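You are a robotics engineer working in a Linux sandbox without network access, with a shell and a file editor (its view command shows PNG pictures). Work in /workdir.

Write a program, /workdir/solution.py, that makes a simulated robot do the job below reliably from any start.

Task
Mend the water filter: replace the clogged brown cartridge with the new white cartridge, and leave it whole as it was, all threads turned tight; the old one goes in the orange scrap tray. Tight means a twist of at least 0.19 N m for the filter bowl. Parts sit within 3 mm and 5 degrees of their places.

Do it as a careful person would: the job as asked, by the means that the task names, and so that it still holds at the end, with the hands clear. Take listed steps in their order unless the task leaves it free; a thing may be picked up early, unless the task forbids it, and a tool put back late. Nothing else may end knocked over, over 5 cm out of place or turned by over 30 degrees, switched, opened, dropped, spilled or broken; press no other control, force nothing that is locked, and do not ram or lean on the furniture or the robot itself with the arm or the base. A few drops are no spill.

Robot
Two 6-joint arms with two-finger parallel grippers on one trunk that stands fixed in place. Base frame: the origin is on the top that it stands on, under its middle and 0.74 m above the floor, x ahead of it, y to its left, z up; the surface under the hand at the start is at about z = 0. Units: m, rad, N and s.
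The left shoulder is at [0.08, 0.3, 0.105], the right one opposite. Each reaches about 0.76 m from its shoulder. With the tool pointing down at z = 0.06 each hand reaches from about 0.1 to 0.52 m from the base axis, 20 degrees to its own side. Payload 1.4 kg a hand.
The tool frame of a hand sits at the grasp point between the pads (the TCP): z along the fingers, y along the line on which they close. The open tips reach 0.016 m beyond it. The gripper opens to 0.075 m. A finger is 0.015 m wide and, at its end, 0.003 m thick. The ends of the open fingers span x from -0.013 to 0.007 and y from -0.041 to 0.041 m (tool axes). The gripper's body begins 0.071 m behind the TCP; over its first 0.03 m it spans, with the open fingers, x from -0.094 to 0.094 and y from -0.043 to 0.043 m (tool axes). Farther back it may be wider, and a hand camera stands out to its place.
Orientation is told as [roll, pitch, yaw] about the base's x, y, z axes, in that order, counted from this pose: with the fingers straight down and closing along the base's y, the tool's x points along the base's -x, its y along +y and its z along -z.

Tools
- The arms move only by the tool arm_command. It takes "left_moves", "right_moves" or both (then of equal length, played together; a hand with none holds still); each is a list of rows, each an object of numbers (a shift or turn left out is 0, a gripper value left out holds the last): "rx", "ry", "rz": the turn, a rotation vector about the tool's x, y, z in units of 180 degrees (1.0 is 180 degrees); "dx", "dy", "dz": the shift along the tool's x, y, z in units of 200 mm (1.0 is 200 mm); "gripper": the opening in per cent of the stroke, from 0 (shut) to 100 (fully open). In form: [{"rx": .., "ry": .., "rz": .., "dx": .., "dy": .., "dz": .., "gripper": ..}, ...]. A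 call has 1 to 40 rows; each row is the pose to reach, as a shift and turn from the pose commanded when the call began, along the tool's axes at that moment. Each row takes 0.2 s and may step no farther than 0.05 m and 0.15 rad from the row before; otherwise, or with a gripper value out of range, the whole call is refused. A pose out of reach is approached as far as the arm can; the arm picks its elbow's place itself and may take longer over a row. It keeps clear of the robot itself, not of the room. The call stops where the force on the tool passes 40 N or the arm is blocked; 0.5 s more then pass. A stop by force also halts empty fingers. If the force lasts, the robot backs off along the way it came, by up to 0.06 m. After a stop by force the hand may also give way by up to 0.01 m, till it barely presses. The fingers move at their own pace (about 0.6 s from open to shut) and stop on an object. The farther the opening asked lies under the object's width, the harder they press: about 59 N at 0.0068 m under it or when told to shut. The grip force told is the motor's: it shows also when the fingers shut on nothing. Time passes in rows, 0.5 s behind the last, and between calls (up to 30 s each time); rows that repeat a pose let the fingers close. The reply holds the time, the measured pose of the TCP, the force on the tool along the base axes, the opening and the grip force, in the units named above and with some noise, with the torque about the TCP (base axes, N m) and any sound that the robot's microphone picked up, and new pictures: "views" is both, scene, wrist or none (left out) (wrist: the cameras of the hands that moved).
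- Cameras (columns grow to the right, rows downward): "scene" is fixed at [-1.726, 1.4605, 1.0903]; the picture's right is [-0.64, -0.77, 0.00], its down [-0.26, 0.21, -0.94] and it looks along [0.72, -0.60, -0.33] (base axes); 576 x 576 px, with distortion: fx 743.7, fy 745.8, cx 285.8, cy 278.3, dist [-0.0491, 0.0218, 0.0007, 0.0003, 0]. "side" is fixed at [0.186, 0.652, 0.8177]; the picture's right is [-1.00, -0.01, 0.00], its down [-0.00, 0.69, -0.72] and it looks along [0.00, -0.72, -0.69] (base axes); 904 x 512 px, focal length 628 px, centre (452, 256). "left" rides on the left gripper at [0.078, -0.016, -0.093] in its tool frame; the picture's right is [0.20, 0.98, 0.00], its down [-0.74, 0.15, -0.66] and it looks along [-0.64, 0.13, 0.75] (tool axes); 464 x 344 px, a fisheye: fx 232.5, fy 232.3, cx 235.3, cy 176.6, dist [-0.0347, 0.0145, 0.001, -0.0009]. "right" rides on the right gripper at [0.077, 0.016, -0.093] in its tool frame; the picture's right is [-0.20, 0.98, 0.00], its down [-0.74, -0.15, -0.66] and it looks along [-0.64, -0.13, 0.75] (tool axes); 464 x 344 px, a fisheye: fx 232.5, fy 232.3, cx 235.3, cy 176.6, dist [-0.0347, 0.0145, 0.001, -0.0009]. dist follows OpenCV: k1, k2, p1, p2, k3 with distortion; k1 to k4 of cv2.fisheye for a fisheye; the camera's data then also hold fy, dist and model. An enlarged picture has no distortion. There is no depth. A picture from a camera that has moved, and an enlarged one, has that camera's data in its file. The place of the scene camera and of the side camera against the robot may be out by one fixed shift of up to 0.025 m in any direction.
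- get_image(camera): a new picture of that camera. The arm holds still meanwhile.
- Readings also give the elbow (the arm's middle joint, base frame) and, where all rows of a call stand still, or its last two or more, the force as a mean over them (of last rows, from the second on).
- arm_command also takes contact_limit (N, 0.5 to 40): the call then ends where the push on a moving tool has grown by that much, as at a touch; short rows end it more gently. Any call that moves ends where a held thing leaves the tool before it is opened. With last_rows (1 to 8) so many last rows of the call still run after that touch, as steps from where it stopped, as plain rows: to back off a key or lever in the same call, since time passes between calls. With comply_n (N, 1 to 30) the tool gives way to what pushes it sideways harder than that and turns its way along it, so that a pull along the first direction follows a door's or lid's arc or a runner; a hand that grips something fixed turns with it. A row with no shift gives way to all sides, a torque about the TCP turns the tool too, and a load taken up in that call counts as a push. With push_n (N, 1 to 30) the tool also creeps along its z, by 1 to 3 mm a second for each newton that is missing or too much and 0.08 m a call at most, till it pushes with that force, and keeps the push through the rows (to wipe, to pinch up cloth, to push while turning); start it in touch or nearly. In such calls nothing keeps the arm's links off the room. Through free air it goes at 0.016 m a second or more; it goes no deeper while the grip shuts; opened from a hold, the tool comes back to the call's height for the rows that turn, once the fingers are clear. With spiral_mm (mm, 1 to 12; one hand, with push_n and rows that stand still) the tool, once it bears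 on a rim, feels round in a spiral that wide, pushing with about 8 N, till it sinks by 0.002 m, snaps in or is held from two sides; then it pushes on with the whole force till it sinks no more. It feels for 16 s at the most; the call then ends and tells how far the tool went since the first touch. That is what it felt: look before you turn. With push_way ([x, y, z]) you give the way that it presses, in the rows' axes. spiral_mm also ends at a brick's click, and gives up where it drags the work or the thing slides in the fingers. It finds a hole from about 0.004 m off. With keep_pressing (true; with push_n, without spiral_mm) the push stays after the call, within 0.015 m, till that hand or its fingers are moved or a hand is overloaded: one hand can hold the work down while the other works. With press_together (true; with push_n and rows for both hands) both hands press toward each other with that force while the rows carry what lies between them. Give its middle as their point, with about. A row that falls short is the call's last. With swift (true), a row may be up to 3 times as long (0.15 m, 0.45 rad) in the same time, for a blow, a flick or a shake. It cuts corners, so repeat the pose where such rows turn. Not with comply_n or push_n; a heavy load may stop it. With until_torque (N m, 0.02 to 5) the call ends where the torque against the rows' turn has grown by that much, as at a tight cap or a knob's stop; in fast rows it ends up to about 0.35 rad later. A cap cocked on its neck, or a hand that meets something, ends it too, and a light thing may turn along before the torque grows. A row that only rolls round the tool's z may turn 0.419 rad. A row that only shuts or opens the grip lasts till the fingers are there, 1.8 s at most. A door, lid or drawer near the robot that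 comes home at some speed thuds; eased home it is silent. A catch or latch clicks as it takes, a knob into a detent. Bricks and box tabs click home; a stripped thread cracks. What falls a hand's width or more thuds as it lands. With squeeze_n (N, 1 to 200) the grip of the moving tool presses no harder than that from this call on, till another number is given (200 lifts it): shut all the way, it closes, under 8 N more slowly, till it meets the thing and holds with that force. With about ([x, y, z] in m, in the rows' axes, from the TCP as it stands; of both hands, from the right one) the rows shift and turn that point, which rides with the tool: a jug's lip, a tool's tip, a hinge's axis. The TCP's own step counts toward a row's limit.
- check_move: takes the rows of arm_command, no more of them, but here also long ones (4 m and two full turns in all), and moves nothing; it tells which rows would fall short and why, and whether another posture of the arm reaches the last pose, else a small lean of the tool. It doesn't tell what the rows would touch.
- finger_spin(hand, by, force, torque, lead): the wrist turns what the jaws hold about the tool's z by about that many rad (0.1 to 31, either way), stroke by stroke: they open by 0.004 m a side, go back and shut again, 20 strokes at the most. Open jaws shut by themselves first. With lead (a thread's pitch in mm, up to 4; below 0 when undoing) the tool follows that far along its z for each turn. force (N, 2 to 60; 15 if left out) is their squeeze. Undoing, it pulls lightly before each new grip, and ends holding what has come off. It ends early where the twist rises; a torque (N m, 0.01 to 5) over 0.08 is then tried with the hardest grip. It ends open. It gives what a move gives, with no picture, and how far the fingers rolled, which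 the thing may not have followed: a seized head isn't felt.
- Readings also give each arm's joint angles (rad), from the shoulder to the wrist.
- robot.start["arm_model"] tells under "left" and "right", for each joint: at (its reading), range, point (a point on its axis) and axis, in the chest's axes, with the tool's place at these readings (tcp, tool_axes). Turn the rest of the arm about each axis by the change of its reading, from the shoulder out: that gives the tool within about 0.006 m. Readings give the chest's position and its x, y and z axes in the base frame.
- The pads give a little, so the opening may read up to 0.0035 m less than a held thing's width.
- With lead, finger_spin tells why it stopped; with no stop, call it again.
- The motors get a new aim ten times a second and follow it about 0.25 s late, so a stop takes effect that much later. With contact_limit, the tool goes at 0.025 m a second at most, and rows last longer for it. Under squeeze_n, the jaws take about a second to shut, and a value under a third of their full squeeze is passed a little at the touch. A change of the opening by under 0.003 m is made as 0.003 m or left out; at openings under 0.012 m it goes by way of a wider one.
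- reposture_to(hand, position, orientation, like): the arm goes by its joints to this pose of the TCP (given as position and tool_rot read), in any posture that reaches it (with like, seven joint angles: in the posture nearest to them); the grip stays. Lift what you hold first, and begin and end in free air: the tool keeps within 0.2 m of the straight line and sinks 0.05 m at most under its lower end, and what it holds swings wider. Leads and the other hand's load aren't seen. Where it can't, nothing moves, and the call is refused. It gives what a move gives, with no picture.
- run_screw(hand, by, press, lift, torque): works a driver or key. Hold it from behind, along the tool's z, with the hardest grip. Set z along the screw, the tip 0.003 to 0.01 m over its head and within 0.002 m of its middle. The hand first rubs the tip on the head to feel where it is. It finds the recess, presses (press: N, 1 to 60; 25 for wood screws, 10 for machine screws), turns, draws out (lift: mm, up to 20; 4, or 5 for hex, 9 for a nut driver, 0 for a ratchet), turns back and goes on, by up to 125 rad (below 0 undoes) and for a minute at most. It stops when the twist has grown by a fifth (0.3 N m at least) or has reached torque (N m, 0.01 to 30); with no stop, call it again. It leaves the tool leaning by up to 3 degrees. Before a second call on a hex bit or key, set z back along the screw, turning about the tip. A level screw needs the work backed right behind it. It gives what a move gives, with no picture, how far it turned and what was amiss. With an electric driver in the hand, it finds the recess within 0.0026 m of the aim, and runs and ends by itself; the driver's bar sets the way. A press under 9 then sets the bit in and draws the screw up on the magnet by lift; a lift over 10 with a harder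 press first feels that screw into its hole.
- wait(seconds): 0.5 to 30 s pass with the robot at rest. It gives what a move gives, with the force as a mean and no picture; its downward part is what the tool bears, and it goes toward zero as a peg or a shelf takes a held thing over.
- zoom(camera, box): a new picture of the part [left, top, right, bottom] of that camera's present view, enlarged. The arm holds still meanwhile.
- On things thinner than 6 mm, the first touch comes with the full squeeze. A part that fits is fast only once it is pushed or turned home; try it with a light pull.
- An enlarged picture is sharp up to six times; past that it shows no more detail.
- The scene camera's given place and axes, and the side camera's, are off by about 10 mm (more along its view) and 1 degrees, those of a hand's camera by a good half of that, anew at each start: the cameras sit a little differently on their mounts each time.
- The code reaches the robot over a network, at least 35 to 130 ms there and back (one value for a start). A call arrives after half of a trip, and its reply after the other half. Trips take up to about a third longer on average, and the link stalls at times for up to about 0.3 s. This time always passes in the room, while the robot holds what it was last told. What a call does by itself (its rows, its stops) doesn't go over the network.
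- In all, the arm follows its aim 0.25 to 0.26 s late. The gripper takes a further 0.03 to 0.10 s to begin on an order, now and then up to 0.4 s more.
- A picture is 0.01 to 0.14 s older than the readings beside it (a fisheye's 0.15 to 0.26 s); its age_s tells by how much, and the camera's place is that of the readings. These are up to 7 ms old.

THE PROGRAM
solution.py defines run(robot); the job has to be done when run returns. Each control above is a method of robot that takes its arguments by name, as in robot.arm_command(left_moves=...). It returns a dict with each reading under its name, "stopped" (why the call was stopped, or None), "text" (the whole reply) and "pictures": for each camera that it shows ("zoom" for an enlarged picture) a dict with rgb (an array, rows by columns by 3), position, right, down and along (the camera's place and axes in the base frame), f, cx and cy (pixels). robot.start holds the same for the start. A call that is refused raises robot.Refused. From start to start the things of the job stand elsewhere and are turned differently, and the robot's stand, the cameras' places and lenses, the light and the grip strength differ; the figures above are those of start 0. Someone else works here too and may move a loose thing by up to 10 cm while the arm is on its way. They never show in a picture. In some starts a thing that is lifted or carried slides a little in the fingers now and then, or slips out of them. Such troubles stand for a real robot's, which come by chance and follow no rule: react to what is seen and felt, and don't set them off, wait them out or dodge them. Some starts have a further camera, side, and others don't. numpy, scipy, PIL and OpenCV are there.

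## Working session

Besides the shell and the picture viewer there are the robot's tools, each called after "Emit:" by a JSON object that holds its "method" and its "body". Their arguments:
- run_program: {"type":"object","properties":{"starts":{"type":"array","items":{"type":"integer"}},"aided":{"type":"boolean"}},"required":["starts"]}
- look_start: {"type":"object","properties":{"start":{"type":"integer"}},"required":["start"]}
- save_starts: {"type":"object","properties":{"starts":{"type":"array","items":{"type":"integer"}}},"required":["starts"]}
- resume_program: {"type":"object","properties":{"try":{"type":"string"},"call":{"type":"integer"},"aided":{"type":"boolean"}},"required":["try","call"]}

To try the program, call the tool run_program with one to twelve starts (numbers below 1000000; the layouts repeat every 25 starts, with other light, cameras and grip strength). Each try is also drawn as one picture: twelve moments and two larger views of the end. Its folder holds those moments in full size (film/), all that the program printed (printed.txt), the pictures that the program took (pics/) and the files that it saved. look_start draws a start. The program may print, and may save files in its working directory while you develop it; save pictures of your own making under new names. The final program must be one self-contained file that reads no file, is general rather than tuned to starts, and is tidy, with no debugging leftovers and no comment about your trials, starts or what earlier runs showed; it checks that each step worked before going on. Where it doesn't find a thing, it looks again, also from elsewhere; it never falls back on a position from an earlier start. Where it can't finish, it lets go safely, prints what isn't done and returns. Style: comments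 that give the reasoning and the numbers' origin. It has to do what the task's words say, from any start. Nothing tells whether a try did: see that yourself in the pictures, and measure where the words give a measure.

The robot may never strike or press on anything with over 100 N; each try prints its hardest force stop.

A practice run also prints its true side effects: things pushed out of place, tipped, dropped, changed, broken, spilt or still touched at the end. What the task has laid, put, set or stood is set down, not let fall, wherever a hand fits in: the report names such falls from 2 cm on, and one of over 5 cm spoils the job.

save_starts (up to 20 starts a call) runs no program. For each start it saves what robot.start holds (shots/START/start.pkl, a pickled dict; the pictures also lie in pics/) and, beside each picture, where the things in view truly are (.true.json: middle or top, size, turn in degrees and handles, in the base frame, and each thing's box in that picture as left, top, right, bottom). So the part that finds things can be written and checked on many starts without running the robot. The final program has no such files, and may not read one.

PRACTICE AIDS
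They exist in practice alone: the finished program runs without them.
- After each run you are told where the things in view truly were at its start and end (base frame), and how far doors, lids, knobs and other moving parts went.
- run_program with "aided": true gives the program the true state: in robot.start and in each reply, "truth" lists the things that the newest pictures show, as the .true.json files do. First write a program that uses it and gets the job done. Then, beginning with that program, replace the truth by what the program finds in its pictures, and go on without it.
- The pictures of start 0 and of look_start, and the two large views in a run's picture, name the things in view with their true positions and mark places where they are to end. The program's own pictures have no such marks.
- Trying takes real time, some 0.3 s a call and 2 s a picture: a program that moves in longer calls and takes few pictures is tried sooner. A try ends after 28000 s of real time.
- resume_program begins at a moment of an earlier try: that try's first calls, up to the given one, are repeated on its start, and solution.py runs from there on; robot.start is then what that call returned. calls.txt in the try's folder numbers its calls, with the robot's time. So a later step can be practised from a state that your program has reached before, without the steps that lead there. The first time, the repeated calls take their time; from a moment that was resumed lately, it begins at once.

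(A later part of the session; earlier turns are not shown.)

```bash
cd /workdir && cat src/p3.py src/p4.py
```

```text
# ------------------------------------------------------------------ shapes

class Shape:
    """The outline of a thing about its own z axis.

    Drums and open tubes (radius, bottom, top) hide what is behind them. Rings (radius, z), the
    two flanks of walls (radius, bottom, top) and straight lines (from, to) show as edges. So do
    the sides (from, to, height) of a plate: by their foot if they face the eye, else by their top.
    """

    def __init__(self, drums=(), rings=(), walls=(), lines=(), tubes=(), sides=()):
        self.drums, self.rings, self.walls = list(drums), list(rings), list(walls)
        self.lines, self.tubes, self.sides = list(lines), list(tubes), list(sides)

    def __add__(self, other):
        return Shape(**{kind: items + vars(other)[kind] for kind, items in vars(self).items()})

    def raised(self, by):
        drums, walls, tubes = ([(r, a + by, b + by) for r, a, b in items] for items in (self.drums, self.walls, self.tubes))
        return Shape(drums, [(r, z + by) for r, z in self.rings], walls, self.lines, tubes, self.sides)

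    def edges(self, eye, step):
        """Points about step apart on the edges that show from eye, and the edges' directions there."""
        points, tangents, lines = [], [], list(self.lines)
        for radius, z in self.rings:
            ring = circle(radius, z, int(2 * np.pi * radius / step) + 6)
            points.append(ring)
            tangents.append(np.cross(UP, ring) / radius)
        for radius, bottom, top in self.walls:
            flank = np.arccos(min(radius / norm(eye[:2]), 1))
            for side in radius * heading(bearing(eye) + np.array([flank, -flank])):
                lines.append((side + bottom * UP, side + top * UP))
        for a, b, height in self.sides:
            lines.append(np.array([a, b]) + height * UP * (np.cross(b - a, UP) @ (eye - a) < 0))
        for a, b in lines:
            n = int(norm(b - a) / step) + 1
            points.append(a + np.outer((np.arange(n) + 0.5) / n, b - a))
            tangents.append(np.tile((b - a) / norm(b - a), (n, 1)))
        points, tangents = np.vstack(points), np.vstack(tangents)
        shown = ~self.hides(points, eye)
        return points[shown], tangents[shown]

    def hides(self, points, eye):
        way, hidden = eye - points + 1e-9, np.zeros(len(points), bool)
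        a, b, c = ((u[:, :2] * v[:, :2]).sum(1) for u, v in ((way, way), (points, way), (points, points)))
        for k, (radius, bottom, top) in enumerate(self.drums + self.tubes):  # shrunk a little, not to hide its own edges
            root = np.sqrt(np.maximum(b * b - a * (c - (radius - 2e-4)**2), 0))
            near, far = (-root - b) / a, (root - b) / a
            caps = np.sort([(bottom + 1e-4 - points[:, 2]) / way[:, 2], (top - 1e-4 - points[:, 2]) / way[:, 2]], 0).clip(0, 1)
            through = (k >= len(self.drums)) & (near < caps[0]) & (caps[1] < far)
            hidden |= (np.minimum(far, caps[1]) > np.maximum(near, caps[0])) & ~through
        return hidden


def drum(radius, bottom, top):
    return Shape([(radius, bottom, top)], [(radius, bottom), (radius, top)], [(radius, bottom, top)])


def polygon(corners, closed=True):
    corners = np.array(corners, float)
    return Shape(lines=list(zip(corners, np.roll(corners, -1, 0)))[:None if closed else -1])


def rectangle(half_x, half_y, z):
    return np.array([[half_x, half_y, z], [-half_x, half_y, z], [-half_x, -half_y, z], [half_x, -half_y, z]])


# The right hand at full opening (x, y, z in mm, tool axes; the left is its mirror image), measured
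# from its camera's pictures: the finger edges that always show, and the corners of a finger and the palm.
FINGER_EDGES = np.array([
    [(5, 37.7, 16), (-3, 37.3, 14.5)], [(5, -38.3, 15.6), (-3, -37.6, 14.3)],
    [(-5.1, 36.9, 13), (-44.9, 39, -36.1)], [(-5, -37.2, 13), (-45.1, -38.1, -36)],
    [(5.9, 40.3, 15), (8.2, 43.9, -11.9)], [(6.2, -40.7, 15), (8, -43.5, -12)],
    [(7.5, 45, -14), (-4.9, 68, -41.5)], [(7.3, -44.9, -14), (-3, -69.7, -40.7)]]) / 1000
FINGER_CORNERS = np.array([(7, 36.5, 17), (-4, 36.5, 16), (7, 42, 17), (-57, 37.5, -48), (15, 37.5, -66),
                           (-4, 71, -41), (-12, 74, -50), (8, 62, -70), (-60, 58, -70)]) / 1000
PALM_CORNERS = np.array(list(itertools.product((-96, 8), (-62, 62), (-68, -110)))) / 1000


# ------------------------------------------------------------------- views

Sight = namedtuple("Sight", "pose match length")  # match: the share of the edges, that long in all, that fit


class View:
    """A hand camera's picture, placed by the arm's readings and the camera's measured mount."""

    def __init__(self, arm, picture):
        self.arm, self.rgb = arm, picture["rgb"]
        self.tool = compose(camera_pose(picture), inverse(arm.given_camera))
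        self.eye, self.axes = compose(self.tool, arm.camera)
        self.focal = np.array([picture["f"], picture.get("fy", picture["f"])])
        self.centre, self.lens = np.array([picture["cx"], picture["cy"]]), np.r_[1, picture["dist"][:4]]
        finger = FINGER_CORNERS - [0, (FULL_OPENING - arm.gap) / 2, 0]
        self.hand = [ConvexHull(corners).equations for corners in (finger, finger * [1, -1, 1], PALM_CORNERS)]
        self.screens = []  # (shape, pose) of whatever else stands in the way
        # Logarithms make edges and colours the same in light and shade. Colour edges count double.
        logs = np.log(self.rgb.astype(np.float32) + 25)
        self.soft = cv2.GaussianBlur(2 * logs - logs.mean(2, keepdims=True), (0, 0), 0.8)

    def project(self, X):
        local = (X - self.eye) @ self.axes
        off = norm(local[..., :2], axis=-1) + 1e-12
        angle = np.arctan2(off, local[..., 2])
        bent = angle * np.polyval(self.lens[::-1], np.minimum(angle**2, 2.5))
        return local[..., :2] * (bent / off)[..., None] * self.focal + self.centre

    def shows(self, X):
        """Which points are inside the picture, whose corners past 1.09 rad are black, and not hidden."""
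        pixels = self.project(X)
        shown = ((pixels > 4) & (pixels < np.array(self.rgb.shape[1::-1]) - 5)).all(-1)
        shown &= norm((pixels - self.centre) / self.focal, axis=-1) < 1.07
        eye, local = ((Y - self.tool[0]) @ self.tool[1] for Y in (self.eye, X))
        for faces in self.hand:  # with a margin, or its strong edges would be taken for a faint one beside them
            rate = (local - eye) @ faces[:, :3].T
            crossing = (0.0015 - faces[:, :3] @ eye - faces[:, 3]) / (rate + 1e-12)
            shown &= np.where(rate < 0, crossing, 0).max(-1) > np.where(rate < 0, np.inf, crossing).min(-1)
        for shape, (p, R) in self.screens:
            shown &= ~shape.hides((X - p) @ R, (self.eye - p) @ R)
        return shown

    def outline(self, shape, pose, pivot, step):
        """The shape's edges in the picture: pixels, normals, weights, and how they answer to its motion."""
        p, R = pose
        points, tangents = shape.edges((self.eye - p) @ R, step)
        X = p + points @ R.T
        shown = self.shows(X)
        X, tangents = X[shown], tangents[shown] @ R.T
        pixels = self.project(X)
        slopes = np.stack([(self.project(X + 1e-4 * axis) - pixels) / 1e-4 for axis in LEVEL], 2)
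        along = np.einsum("nij,nj->ni", slopes, tangents)
        normals = along[:, ::-1] * [1, -1] / norm(along, axis=1)[:, None]
        across = np.einsum("ni,nij->nj", normals, slopes)
        weights = norm(along, axis=1) / norm(across, axis=1)  # an edge seen end-on counts for little
        return pixels, normals, weights, np.hstack([across, np.cross(X - p - R @ pivot, across)])

    def contrast(self, pixels, normals, reach):
        """Edge strength across each point, out to reach pixels either way."""
        lines = pixels[:, None] + np.arange(-reach - 1, reach + 2)[:, None] * normals[:, None]
        total = 0
        for aside in (-2.5, -0.8, 0.8, 2.5):  # averaging along the edge mutes grain and speckle
            at = (lines + aside * (normals[:, ::-1] * [1, -1])[:, None]).astype(np.float32)
            total = total + cv2.remap(self.soft, at, None, cv2.INTER_LINEAR, borderMode=cv2.BORDER_REPLICATE)
        return norm(total[:, 2:] - total[:, :-2], axis=2) / 8

    def fit(self, shape, pose, spread, pivot=np.zeros(3), step=0.003):
        """Lays the shape on the picture's edges.

        The columns of spread are the likely errors of pose: a shift of pivot and a turn about it.
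        """
        rng, moved, size = np.random.default_rng(0), np.zeros(spread.shape[1]), spread.shape[1]
        for stage, scale in enumerate((1, 0.3, 0, 0, 0, 0)):
            pixels, normals, weights, slopes = self.outline(shape, pose, pivot, step if scale else step / 2)
            if len(pixels) < 15:
                return Sight(pose, 0.0, 0.0)
            slopes, each = slopes @ spread, np.arange(len(pixels))
            if scale:  # a random search over the whole spread, on edges that are blurred less and less
                scatter = scale * np.sqrt((slopes**2).sum(1).mean())
                reach = int(3.2 * scatter) + 5
                edges = self.contrast(pixels, normals, reach)
                edges /= edges + 0.05
                trials = rng.normal(size=(4000, size)) * scale
                for turn in range(7):
                    blur = max(1, scatter / 6 * 0.6**turn)
                    ridge = cv2.GaussianBlur(edges, (0, 1), blur) - cv2.GaussianBlur(edges, (0, 1), 3 * blur + 2)
                    ridge = np.pad(ridge / (ridge.std() + 1e-9), ((0, 0), (1, 1)))
                    at = np.rint(trials @ slopes.T).astype(int).clip(-reach - 1, reach + 1) + reach + 1
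                    score = ridge[each, at] @ weights / weights.sum() - 0.015 * ((trials + moved)**2).sum(1)
                    best = trials[np.argsort(-score)[:40]]
                    jitter = rng.normal(size=(1000, size)) * rng.uniform(0.08, 0.4, (1000, 1)) * scale * 0.65**turn
                    trials = np.vstack([best, np.repeat(best, 25, 0) + jitter])
                change = best[0]
            else:  # then least squares on the nearest edge, with strays weighted down
                reach = max(3, 7 - stage)
                edges, steps = self.contrast(pixels, normals, reach), np.arange(-reach, reach + 1)
                k = np.argmax(edges * np.exp(-0.5 * (steps / reach)**2), 1).clip(1, 2 * reach - 1)
                before, peak, after = (edges[each, k + d] for d in (-1, 0, 1))
                found = (peak >= np.maximum(before, after)) * weights * peak**2 / (peak**2 + 0.03**2)
                offsets = steps[k] + (0.5 * (before - after) / np.minimum(before - 2 * peak + after, -1e-6)).clip(-1, 1)
                change = np.zeros(size)
                for _ in range(5):
                    weighted = slopes.T * found / (1 + (offsets - slopes @ change)**2)**2 / 4
                    change = np.linalg.solve(weighted @ slopes + np.eye(size), weighted @ offsets - moved)
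            moved, motion = moved + change, spread @ change
            R = rot(motion[3:]) @ pose[1]
            pose = pose[0] + motion[:3] + (pose[1] - R) @ pivot, R
        match = found @ (abs(offsets - slopes @ change) < 1.2) / weights.sum()
        return Sight(pose, float(match), float(weights.sum() * step / 2))


def likely(shift, turn, axes=LEVEL):
    """A spread for View.fit from standard errors along and about the given axes."""
    return np.kron(np.eye(2), axes) * np.r_[np.broadcast_to(shift, 3), np.broadcast_to(turn, 3)]


def measure_mount(arm, picture):
    """The camera sits about 5 mm and 0.6 degrees off its given place; its own fingers show which way."""
    view = View(arm, picture)
    view.hand = []
    fingers = Shape(lines=FINGER_EDGES * arm.mirror)
    seen = view.fit(fingers, view.tool, likely(0.005, 0.01), arm.camera[0], 0.002)
    if seen.match > 0.75:
        arm.camera = compose(inverse(seen.pose), (view.eye, view.axes))


# ------------------------------------------------------------------ things
# Sizes are measured from pictures. A thing's z starts at its underside.
# Each thing has a shape for View.fit, a pattern of (colour, points, weight) for scan,
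# and a body for the arms to keep clear of.

Part = namedtuple("Part", "name radius height colour")
BASE = Part("base", 0.04, 0.042, "blue")
BROWN = Part("brown cartridge", 0.026, 0.025, "orange")
WHITE = Part("white cartridge", 0.026, 0.025, "white")
LOWER_MESH = Part("lower mesh", 0.0275, 0.01, "grey")
RESIN = Part("resin cartridge", 0.026, 0.025, "orange")
UPPER_MESH = Part("upper mesh", 0.0275, 0.01, "grey")
CARBON = Part("carbon cartridge", 0.026, 0.025, "grey")
STRAINER = Part("strainer", 0.0275, 0.0105, "green")
BOWL = Part("bowl", 0.034, 0.1455, "blue")
UPPER_PARTS = [RESIN, UPPER_MESH, CARBON, STRAINER]
CLOGGED = [BASE, BROWN, LOWER_MESH, *UPPER_PARTS, BOWL]
MENDED = [BASE, WHITE, LOWER_MESH, *UPPER_PARTS, BOWL]

SPIGOT = 0.007  # its height; it is 0.016 wide, with a 0.002 chamfer
BOWL_SEAT = 0.0345  # the tight bowl's rim over the table
BOWL_CAP = 0.1275  # the cap's top over the rim; the eight-sided knob stands on it
KNOB = 0.034  # across its flats
PITCH, THREAD = 0.002, 0.006  # the thread's pitch and length


def outline_of(part):
    if part is BASE:
        neck = Shape([(0.029, 0.032, 0.04)], [(0.0293, 0.04)])
        plate = Shape(sides=[(a, b, 0.006) for a, b in polygon(rectangle(0.084, 0.0525, 0)).lines])
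        return plate + drum(0.04, 0.006, 0.032) + neck
    if part is BOWL:  # clear between its blue collar and cap
        return Shape([(0.0335, 0, 0.012), (0.034, 0.1228, BOWL_CAP - 0.002), (0.017, BOWL_CAP, part.height)],
                     [(0.0306, 0.0117), (0.034, 0.1228), (0.0315, BOWL_CAP), (0.0176, part.height)],
                     [(0.0333, 0.012, 0.1228), (0.0176, BOWL_CAP, part.height)])
    return drum(part.radius, 0, part.height)


def border(half_x, half_y, z):
    corners = rectangle(half_x, half_y, z)
    return np.linspace(corners, np.roll(corners, -1, 0), 4, endpoint=False).reshape(-1, 3)


class Pile:
    """Parts that stand on one another: on the base, on the table or in a hand."""
    step = 0.003
    loose = THREAD  # how far a bowl on the base still has to be screwed down

    def __init__(self, parts, pose=None):
        self.parts, self.pose = list(parts), pose

    name = property(lambda self: "filter" if BASE in self.parts else self.parts[0].name)
    least_match = property(lambda self: 0.4 if BASE in self.parts else 0.5)  # the base's edges are blue on blue
    turns = property(lambda self: np.arange(0, 180 if BASE in self.parts else 1, 15) * DEG)
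    reach = property(lambda self: 0.085 if BASE in self.parts else max(part.radius for part in self.parts))
    top = property(lambda self: self.level(self.parts[-1]) + self.parts[-1].height)
    pivot = property(lambda self: self.top / 2 * UP)

    def level(self, part):
        if part is BOWL:
            return BOWL_SEAT + self.loose if BASE in self.parts else 0.0
        return sum(below.height for below in self.parts[:self.parts.index(part)])

    def foot_of(self, part):
        return self.pose[0] + self.level(part) * UP

    def shape(self):
        shape = sum((outline_of(part).raised(self.level(part)) for part in self.parts), Shape())
        if self.parts == [WHITE]:  # the shade round its foot makes it look this wide
            shape = drum(0.0268, 0, WHITE.height)
        if BOWL not in self.parts:
            return shape + Shape([(0.008, 0, 0.006)], [(0.004, SPIGOT)], [(0.008, 0, 0.005)]).raised(self.top)
        if BASE not in self.parts:
            return shape + Shape(rings=[(0.0335, 0)], walls=[(0.0335, 0, 0.012)])
        inside = Shape([(0.0275, BASE.height, 0.147)])  # seen through the bowl, its edges are too faint
        return outline_of(BASE) + outline_of(BOWL).raised(self.level(BOWL)) + inside

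    def screen(self):
        """What the pile hides when it is held. The bowl is clear but for its collar and its cap."""
        if BOWL in self.parts:
            return Shape([(0.035, 0.12, BOWL_CAP)], tubes=[(0.0345, -0.001, 0.013), (0.0295, -0.001, 0.013)])
        return Shape([(self.reach, 0, self.top)])

    def pattern(self):
        lid = self.parts[-1]
        top = circle(0.024, self.top - 0.02) if lid is BOWL else circle(0.017, self.top)
        if BASE in self.parts:
            return [(lid.colour, top, 0.4), ("blue", circle(0.032, 0.03), 0.2),
                    ("wood", border(0.07, 0.04, 0.006), -0.2), ("wood", border(0.1, 0.068, 0), 0.2)]
        return [(lid.colour, top, 0.6), ("wood", circle(self.reach + 0.017, min(self.top / 2, 0.012), 16), 0.4)]

    def body(self):
        centre = self.pose[0]
        pieces = [post(centre, 0.034, self.top - 0.018), post(centre, 0.018, self.top)] if BOWL in self.parts else [
            post(centre, 0.028, self.top), post(centre, 0.008, self.top + SPIGOT)]
        if BASE in self.parts:  # with its two pipe stubs and its plate
            pieces += [post(centre, 0.04, 0.034), block(self.pose, 0.067, 0.012, 0.032),
                       block(self.pose, 0.084, 0.0525, 0.008)]
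        return lambda X: np.minimum.reduce([piece(X) for piece in pieces])

    def balls(self):
        """The pile as an arm's load."""
        levels = np.linspace(0.005, self.top - 0.003, int(self.top / 0.035) + 2)
        centres = np.vstack([circle(self.reach - 0.006, z, 8) for z in levels])
        return np.c_[self.pose[0] + centres @ self.pose[1].T, np.full(len(centres), 0.009)]


def wall_behind(base, leaflet):
    """The base is bolted square to the table, 0.45 from its edge on the leaflet's side; there the wall rises."""
    back = base[1][:, 1] * np.sign((leaflet[0] - base[0]) @ base[1][:, 1])
    return lambda X: 0.45 - (X - base[0]) @ back


class Tray:
    name, pose, step, least_match = "scrap tray", None, 0.003, 0.7
    turns, reach, floor, top = np.arange(0, 180, 10) * DEG, 0.08, 0.004, 0.028
    pivot = top * UP

    def shape(self):
        return polygon(rectangle(0.065, 0.055, self.top))

    def pattern(self):
        inside = np.vstack([border(0.056, 0.046, self.top), circle(0.025, self.top, 6)])
        return [("orange", inside, 0.6), ("orange", border(0.076, 0.066, self.top), -0.4)]

    def body(self):
        return block(self.pose, 0.065, 0.055, self.top)


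class Leaflet:
    """The instructions, a leaning board that is only in the way."""
    name, pose, step, least_match = "leaflet", None, 0.008, 0.75
    turns, pivot, reach = np.arange(0, 360, 8) * DEG, 0.1 * UP, 0.09
    corners = np.array([[-0.21, 0.028, 0.265], [-0.21, -0.097, 0], [0.21, -0.097, 0], [0.21, 0.028, 0.265]])

    def shape(self):
        return polygon(self.corners, closed=False)  # its top edge is lost against the wall

    def pattern(self):
        sides = np.linspace(self.corners[1:3], self.corners[::3], 9)[1:8:2] * [0.9, 1, 1]
        face = np.linspace(sides[:, 0], sides[:, 1], 9).reshape(-1, 3).round(4)
        around = np.vstack([np.linspace([-0.2, -0.115, 0], [0.2, -0.115, 0], 9), rectangle(0.235, 0.015, 0) - [0, 0.085, 0]])
        return [("print", face, 0.6), ("wood", around, 0.4)]

    def body(self):
        """A wedge, grown by 0.015 since it is only seen from afar."""
        front = np.array([0, -0.265, 0.125]) / 0.293
        back = np.array([0, 0.265, 0.069]) / 0.274
        faces = [(front, 0.088), (back, 0.094), ((1, 0, 0), 0.21), ((-1, 0, 0), 0.21), (UP, 0.265), ((0, -1, 0), 0.097)]
        return convex(self.pose, [(normal, offset + 0.015) for normal, offset in faces])
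```

```bash
cd /workdir && cat src/p5.py src/p6.py src/dev0.py
```

```text
# ------------------------------------------------------------------ search

CELL = 0.007
GRID = np.stack(np.meshgrid(np.arange(-0.35, 0.85, CELL), np.arange(-0.9, 0.9, CELL), [0.0], indexing="ij"), -1)[:, :, 0]


def ramp(x, no, yes):
    return np.clip(2 * (x - no) / (yes - no) - 1, -1, 1)


def tints(view):
    """Brightness, blueness and redness. Shade and grain move bare wood along the first two only."""
    red, green, blue = np.log(cv2.GaussianBlur(view.rgb, (0, 0), 1).astype(np.float32) + 10).transpose(2, 0, 1)
    return green, blue - red, red + blue / 2 - 1.5 * green


def learn_table(arm, views):
    """Each camera has its own cast, so colours count from that of the table between the arms' feet."""
    patch = GRID[(abs(GRID[..., 0] - 0.13) < 0.1) & (abs(GRID[..., 1]) < 0.25)]
    samples = []
    for view in views:
        column, row = np.rint(view.project(patch[view.shows(patch)])).astype(int).T
        samples.append(np.stack(tints(view), -1)[row, column])
    arm.table_tint = np.median(np.vstack(samples), 0)


def colours(view):
    """How well each pixel fits each colour, from -1 to 1. The limits lie midway between measured values."""
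    light, blueness, redness = tints(view)
    blueness, redness = blueness - view.arm.table_tint[1], redness - view.arm.table_tint[2]
    neutral = np.minimum(ramp(blueness, 0.15, 0.35), ramp(blueness, 0.85, 0.65))
    pale = np.minimum(neutral, ramp(light, 4.5, 5.0))
    ink = cv2.blur(cv2.morphologyEx(light, cv2.MORPH_BLACKHAT, np.ones((13, 13))).clip(0, 0.5), (17, 17))
    return {"wood": np.minimum.reduce([ramp(blueness, 0.35, 0.15), ramp(redness, 0.14, 0.06), ramp(light, 3.8, 4.3)]),
            "grey": neutral, "white": pale, "blue": ramp(blueness, 0.5, 0.9), "green": ramp(redness, -0.15, -0.35),
            "orange": ramp(redness, 0.04, 0.14),
            "print": np.minimum(ramp(ink, 0.02, 0.07), cv2.blur(cv2.dilate(pale, np.ones((9, 9))), (9, 9)))}


def scan(view, pattern, turns):
    """How well a pattern of (colour, points, weight) fits the view at each turn and each cell of the table."""
    fits, layers = colours(view), {}
    score = np.zeros((len(turns),) + GRID.shape[:2], np.float32)
    for colour, points, weight in pattern:
        for z in np.unique(points[:, 2]):
            if z not in layers:
                layers[z] = view.project(GRID + z * UP).astype(np.float32), view.shows(GRID.reshape(-1, 3) + z * UP)
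            layer = cv2.remap(fits[colour], layers[z][0], None, cv2.INTER_LINEAR) * layers[z][1].reshape(GRID.shape[:2])
            for k, turn in enumerate(turns):
                for shift in np.rint(points[points[:, 2] == z] @ yawed(turn).T / CELL).astype(int):
                    score[k] += np.roll(layer, -shift[:2], (0, 1)) * (weight / len(points))
    return score


def bare_table(views):
    """Places on the table as (x, y, how far bare wood reaches round them). The nearer views count for more."""
    wood = [scan(view, [("wood", np.zeros((1, 3)), 1)], np.zeros(1))[0] for view in views]
    weights = [view.shows(GRID.reshape(-1, 3)).reshape(GRID.shape[:2]) / norm(GRID - view.eye, axis=-1)**4
               for view in views]
    bare = cv2.blur(np.sum(np.multiply(wood, weights), 0) / (np.sum(weights, 0) + 1e-6), (3, 3)) > 0.3
    widths = CELL * cv2.distanceTransform(bare.astype(np.uint8), cv2.DIST_L2, 5)
    return (GRID + widths[..., None] * UP)[::4, ::4].reshape(-1, 3)


def peaks(score, turns, count):
    score = score.copy()
    for _ in range(count):
        k, i, j = np.unravel_index(score.argmax(), score.shape)
        yield float(score[k, i, j]), (GRID[i, j], yawed(turns[k]))
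        score[:, max(i - 4, 0):i + 5, max(j - 4, 0):j + 5] = -1


def levelled(view, pose):
    """Where a thing stands, given that it is upright: its seeming lean is the camera's own."""
    level = rot(swing(pose[1][:, 2], UP))
    return (view.eye + level @ (pose[0] - view.eye)) * [1, 1, 0], level @ pose[1]


def search(view, thing, within=None):
    """Sights of a thing anywhere on the table, or within that far of its last place, each with a weight."""
    score = scan(view, thing.pattern(), thing.turns)
    if within:
        score[:, norm(GRID - thing.pose[0], axis=-1) > within] = -1
    found, shape = [], thing.shape()
    for colour_fit, pose in peaks(score, thing.turns, 2):
        if colour_fit < 0.35:
            break
        # The colours fix the thing's place in the picture. A camera that leans or sits
        # otherwise than it is read moves it along the line of sight.
        ray = pose[0] + thing.pivot - view.eye
        slide = ray / min(ray[2], -0.2 * norm(ray))
        spread = np.hstack([0.04 * np.vstack([np.outer(slide, np.cross(LEVEL, ray)[:, 2]), LEVEL]),
                            0.007 * np.r_[slide, 0, 0, 0][:, None],
                            likely([2.2 * thing.step, 2.2 * thing.step, 0.002], [0.005, 0.005, 0.06])])
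        sight = view.fit(shape, pose, spread, thing.pivot, thing.step)
        if sight.match > thing.least_match:
            found.append((colour_fit * sight.match**2 * sight.length / norm(ray), sight))
    return sorted(found, key=lambda pair: -pair[0])[:1]


def place_in(views, thing, within=None):
    """The place on which most of the views agree, or None. Single views are up to 0.04 out."""
    found = [(weight, levelled(view, sight.pose)) for view in views for weight, sight in search(view, thing, within)]
    if not found:
        return None
    weights, places = np.array([w for w, _ in found]), np.array([pose[0] for _, pose in found])
    yaws = np.array([bearing(pose[1][:, 0]) for _, pose in found])
    near = cdist(places, places) < 0.07
    weights = weights * near[np.argmax(near @ weights)]
    fold = 1 if thing.turns[-1] > np.pi else 2  # most things look the same after half a turn
    return weights @ places / weights.sum(), yawed(np.angle(weights @ np.exp(1j * fold * yaws)) / fold)


# ---------------------------------------------------------------- planning

# A hold: how high over the underside of what is lifted the fingers pinch it, and how far they tilt.
Hold = namedtuple("Hold", "height tilt")
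PINCH = np.array([0.0015, 0, 0.01])  # the point between the pads that goes on a part's axis, 0.007 from the tips
AMPLE, ENOUGH = 0.035, 0.01  # clearances
# The soft wrist bears a hard pull or push only if that goes through its pitch axis,
# which lies 0.24 behind the tips and 0.044 aside.
STRAIGHT = 10 * DEG
PRESS = Hold(0.008, STRAIGHT)  # the hold on the mesh, with the tips just off the cartridge under it
FROM_BELOW = Hold(0.021, STRAIGHT)  # the hold on the brown cartridge, counted from its spigot's tip
UPSIDE_DOWN = (BROWN.height + SPIGOT) * UP, np.diag([1.0, -1.0, -1.0])
HANDS = "the two hands"  # where the brown cartridge and its mesh go to be parted


def grasp(hold, yaw):
    """The tool's pose from the middle of the underside of what it holds."""
    R = leaning(yaw, hold.tilt)
    return hold.height * UP - R @ PINCH, R


def holds(parts):
    """Ways to take these parts, the best first. A tilt lets the camera see under them."""
    if parts[0] is BOWL:  # as low as it goes with the cap and the knob 0.011 from the palm
        return [Hold(height, tilt * DEG) for height, tilt in ((0.075, 30), (0.07, 37), (0.065, 45), (0.058, 52), (0.047, 60))]
    if parts[-1] is LOWER_MESH:
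        height, tilts = Pile(parts).level(LOWER_MESH) + PRESS.height, (10, 25, 36)
    elif len(parts) > 1:  # the pads bear on the wider mesh over the lowest cartridge
        height, tilts = Pile(parts).level(RESIN if RESIN in parts else parts[0]) + 0.016, (30, 15, 42, 0)
    else:
        height, tilts = 0.012, (25, 10, 0, 36, -15)
    return [Hold(height, tilt * DEG) for tilt in tilts]


def stand_off(parts, hold):
    """How far the hand draws back until its tips are 0.025 over the parts or beside them."""
    return min(0.06 / max(np.sin(hold.tilt), 0.01), (Pile(parts).top - hold.height + 0.039) / np.cos(hold.tilt))


def lift_of(parts, pile):
    """How far parts rise to come clear of a pile: the bowl has to pass the strainer's spigot at 0.155."""
    return 0.14 if parts[0] is BOWL and BASE in getattr(pile, "parts", ()) else 0.045


def openings(arm, target, bottom, hold, back, lift):
    """The yaws round a place, 9 degrees apart, and how clear the hand is at each as it comes, lifts and goes."""
    turns = np.arange(-126, 127, 9) * DEG
    p, R = grasp(hold, arm.azimuth(bottom) + turns)
    p = bottom + np.stack([p, backed((p, R), back / 2)[0], backed((p, R), back)[0], p + lift / 2 * UP, p + lift * UP])
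    R = np.broadcast_to(R, p.shape + (3,))
    clear = np.minimum(arm.clearance(p, R, target, FULL_OPENING).min(0), AMPLE) - 0.002 * abs(turns)
    for failed in arm.failed:  # what went wrong is tried again only if nothing else is left
        unlike = norm((arm.joints((p, R)) - failed) * LEVER, axis=-1).min(0)
        clear -= (0.002 + 0.9 * np.maximum(clear - 1.3 * ENOUGH, 0)) * np.exp(-(unlike / 0.07)**2)
    return arm.azimuth(bottom) + turns, clear


def access(arm, target, bottom, parts, hold):
    """The clearance and the yaw with which an arm can best take or leave parts whose underside is at bottom."""
    yaws, clear = openings(arm, target, bottom, hold, stand_off(parts, hold), lift_of(parts, target))
    return clear.max(), yaws[clear.argmax()]


def seat_on(target, parts):
    """Where the underside of parts comes to lie on a pile or in the tray."""
    height = target.floor if isinstance(target, Tray) else Pile(target.parts + parts).level(parts[0])
    return target.pose[0] + height * UP


def ratchet(arms, pile):
    """The arm, hold and yaws for the widest clear strokes on the knob, in whole flats of 45 degrees."""
    choices = []
    for arm, tilt in itertools.product(arms, (36, 42, 30, 48, 55)):
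        hold = Hold(BOWL_CAP + 0.012, tilt * DEG)
        yaws, clear = openings(arm, pile, pile.pose[0] + (BOWL_SEAT + 0.003) * UP, hold, 0.06, 0.015)
        for flats in (1, 2, 3):
            for first in range(len(yaws) - 5 * flats):
                least = clear[first:first + 5 * flats + 1].min()
                choices.append((least + 0.012 * flats * (least > 2 * ENOUGH), arm, hold, yaws[first], flats * 45 * DEG))
    score, *choice = max(choices, key=lambda c: c[0])
    if score < 0:
        raise Trouble("neither hand can turn the knob")
    return choice


def meeting(arm):
    """The place and the yaw at which an arm best holds its load level for the other to pull at it."""
    grid = np.array(list(itertools.product(np.arange(0.12, 0.3, 0.04), (0, -0.05, 0.05), (0.25, 0.3, 0.35), (0, -20, 20))))
    yaws = bearing(arm.other.foot - arm.foot) + grid[:, 3] * DEG
    clear = AMPLE * 2
    for hand, yaw in ((arm, yaws), (arm.other, yaws + np.pi)):
        for back in (0.02, 0.07, 0.12):
            pose = grid[:, :3] - back * heading(yaw), leaning(yaw, 90 * DEG + STRAIGHT)
            clear = np.minimum(clear, hand.clearance(*pose, HANDS, FULL_OPENING))
    k = np.argmax(clear - 0.02 * norm(grid[:, :3] - [0.18, 0, 0.28], axis=1) - 1e-4 * abs(grid[:, 3]))
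    return grid[k, :3], yaws[k]


# DEV ONLY
import pickle, time, os, traceback, glob
np.set_printoptions(precision=1, suppress=True, linewidth=250)
PARTS={p.name:p for p in CLOGGED+[WHITE]}
class D: n=0; t=0; views=[]; out=None; truth=None; depth=0
def say(*a):
    D.out=D.out or open('dev.txt','w'); print('%4d %6.1f'%(D.n,D.t),' '*D.depth,*a,file=D.out,flush=True)
def mm(v): return '['+' '.join('%.1f'%(x*1000) for x in v)+']'
def dg(v): return '['+' '.join('%.1f'%(x/DEG) for x in v)+']'
def tstr(T,keys=None):
    return ' '.join('%s(%d %d %d t%d%s)'%(t['name'].replace('clogged ','').replace('filter ','').replace('orange scrap ','')[:4],*np.round(np.array(t['centre'])*1000),t['tilt'],' y%d'%t['yaw'] if 'bowl' in t['name'] else '') for t in sorted([t for t in T if 'centre' in t and 'leaflet' not in t['name']],key=lambda t:t['centre'][2]))
class Proxy:
    def __init__(s,r): s.r=r; s.start=r.start; s.Refused=r.Refused
    def __getattr__(s,name):
        def f(**kw):
            D.n+=1; r=getattr(s.r,name)(**kw); D.t=r.get('t',D.t); D.last=r
            if 'truth' in r: D.truth=r['truth']
            if name=='check_move' and 'every row is in reach' not in r['text']: say('CHECK',r['text'][:300].replace('\n',' '))
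            if name=='arm_command':
                extra=[l for l in r['text'].split('\n') if not any(l.startswith(k) for k in('t:','left_','right_','chest','left joints allow','right joints allow','stops so far'))]
                if extra or r['stopped']: say('NOTE',r['stopped'],extra)
            return r
        return f
_play=play
def play(moves, gripper=None, **options):
    r=_play(moves,gripper,**options)
    for a in moves: say('.',a.side[0],'n%d'%len(moves[a]),'' if gripper is None else 'g%d'%gripper,*options.values(),'p',mm(a.pose[0]),'aim-p',mm(a.aim[0]-a.pose[0]),dg(rotvec(a.aim[1]@a.pose[1].T)),'F',a.force,'T',mm(a.torque),'gap %.1f'%(a.gap*1000),*['Y%d/%d'%(t['yaw'],t['centre'][2]*1000) for t in D.truth or [] if 'bowl' in t['name'] and 'centre' in t])
    return r
_fit=View.fit
def fit(s,shape,pose,spread,*a,**k):
    r=_fit(s,shape,pose,spread,*a,**k)
    if hasattr(s,'rec'):
        s.rec['fits'].append((vars(shape),pose,r.pose,r.match,r.length,[(vars(x),p) for x,p in s.screens],spread,a,k))
        if not D.quiet: say('fit %.2f L%.2f'%(r.match,r.length),'at',mm(r.pose[0]),'moved',mm(r.pose[0]-pose[0]),'lean',dg(r.pose[1][:2,2]),'<-',traceback.extract_stack()[-2].name)
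    return r
View.fit=fit; D.quiet=False
_look=Job.look
def look(s,arm,at=None):
    v=_look(s,arm,at); pic=dict(D.last['pictures'][arm.side])
    v.rec=dict(n=D.n,side=arm.side,pic=pic,gap=arm.gap,camera=arm.camera,given=arm.given_camera,tint=arm.table_tint,fits=[],truth=D.last.get('truth')); D.views.append(v.rec)
    if D.last.get('truth') and not D.quiet: say('LOOK',arm.side[0],tstr(D.last['truth']))
    return v
Job.look=look
def desc(x):
    if isinstance(x,Arm): return x.side
    if isinstance(x,(Pile,Tray)): return x.name
    if isinstance(x,Hold): return 'h%.3f/t%d'%(x.height,round(x.tilt/DEG))
    if isinstance(x,list): return '+'.join(p.name[:3] for p in x)
    if isinstance(x,float): return '%.4f'%x
    if isinstance(x,Part): return x.name
    return ''
def traced(name):
    g=getattr(Job,name)
    def f(s,*a):
        say('>',name,*[desc(x) for x in a]); D.depth+=1; q=D.quiet; D.quiet=q or name in('survey','seek')
        try: r=g(s,*a)
        except Trouble as e: say('! TROUBLE',e); raise
        finally: D.depth-=1; D.quiet=q
        if name in('parting','lower','lifts','twist'): say('<',name,desc(r) or r)
        return r
    setattr(Job,name,f)
for _n in 'survey seek take set_aside scrap stack pull_apart unscrew tighten recover parting lower lifts press twist withdraw close_in centre'.split(): traced(_n)
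def pstate(p): return p and dict(vars(p),parts=[x.name for x in p.parts])
def pload(d):
    if not d: return None
    p=Pile([]); vars(p).update(d); p.parts=[PARTS[n] for n in d['parts']]; return p
SKIP=('robot','room','arms','filter','tray','leaflet','piles','other','held','hold')
_step=Job.step
def step(s):
    st=dict(n=D.n,start=s.robot.start,piles=[pstate(p) for p in s.piles],tray=s.tray.pose,leaflet=s.leaflet.pose,job={k:v for k,v in vars(s).items() if k not in SKIP},
            arms=[(pstate(a.held),a.hold and tuple(a.hold),{k:v for k,v in vars(a).items() if k not in SKIP}) for a in s.arms])
    pickle.dump(st,open('state_%d.pkl'%D.n,'wb')); say('STEP',[desc(p.parts) for p in s.piles],[a.held and desc(a.held.parts) for a in s.arms])
    if STOP_AT and STOP_AT(s): raise SystemExit
    return _step(s)
Job.step=step; STOP_AT=None
_run=run
def run(robot):
    r=Proxy(robot); t0=time.time()
    if robot.start.get('t',0)>1:
        st=pickle.load(open(open('/workdir/resume.txt').read().strip(),'rb')); D.n=st['n']; r.start=st['start']
        def survey(s):
            s.piles=[pload(p) for p in st['piles']]; s.filter=s.piles[0]; s.tray.pose=st['tray']; s.leaflet.pose=st['leaflet']; vars(s).update(st['job'])
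            for a,(h,hold,v) in zip(s.arms,st['arms']): vars(a).update(v); a.held=pload(h); a.hold=hold and Hold(*hold)
            for th in (s.tray,s.leaflet,*s.piles): s.place(th,th.pose)
            s.room['wall']=wall_behind(s.filter.pose,s.leaflet.pose)
        Job.survey=survey
    try: _run(r)
    except SystemExit: pass
    except Exception: say(traceback.format_exc()); print(traceback.format_exc()[-600:])
    finally: pickle.dump(D.views,open('views.pkl','wb')); say('END real %.0f cpu %.0f'%(time.time()-t0,time.process_time()))
```

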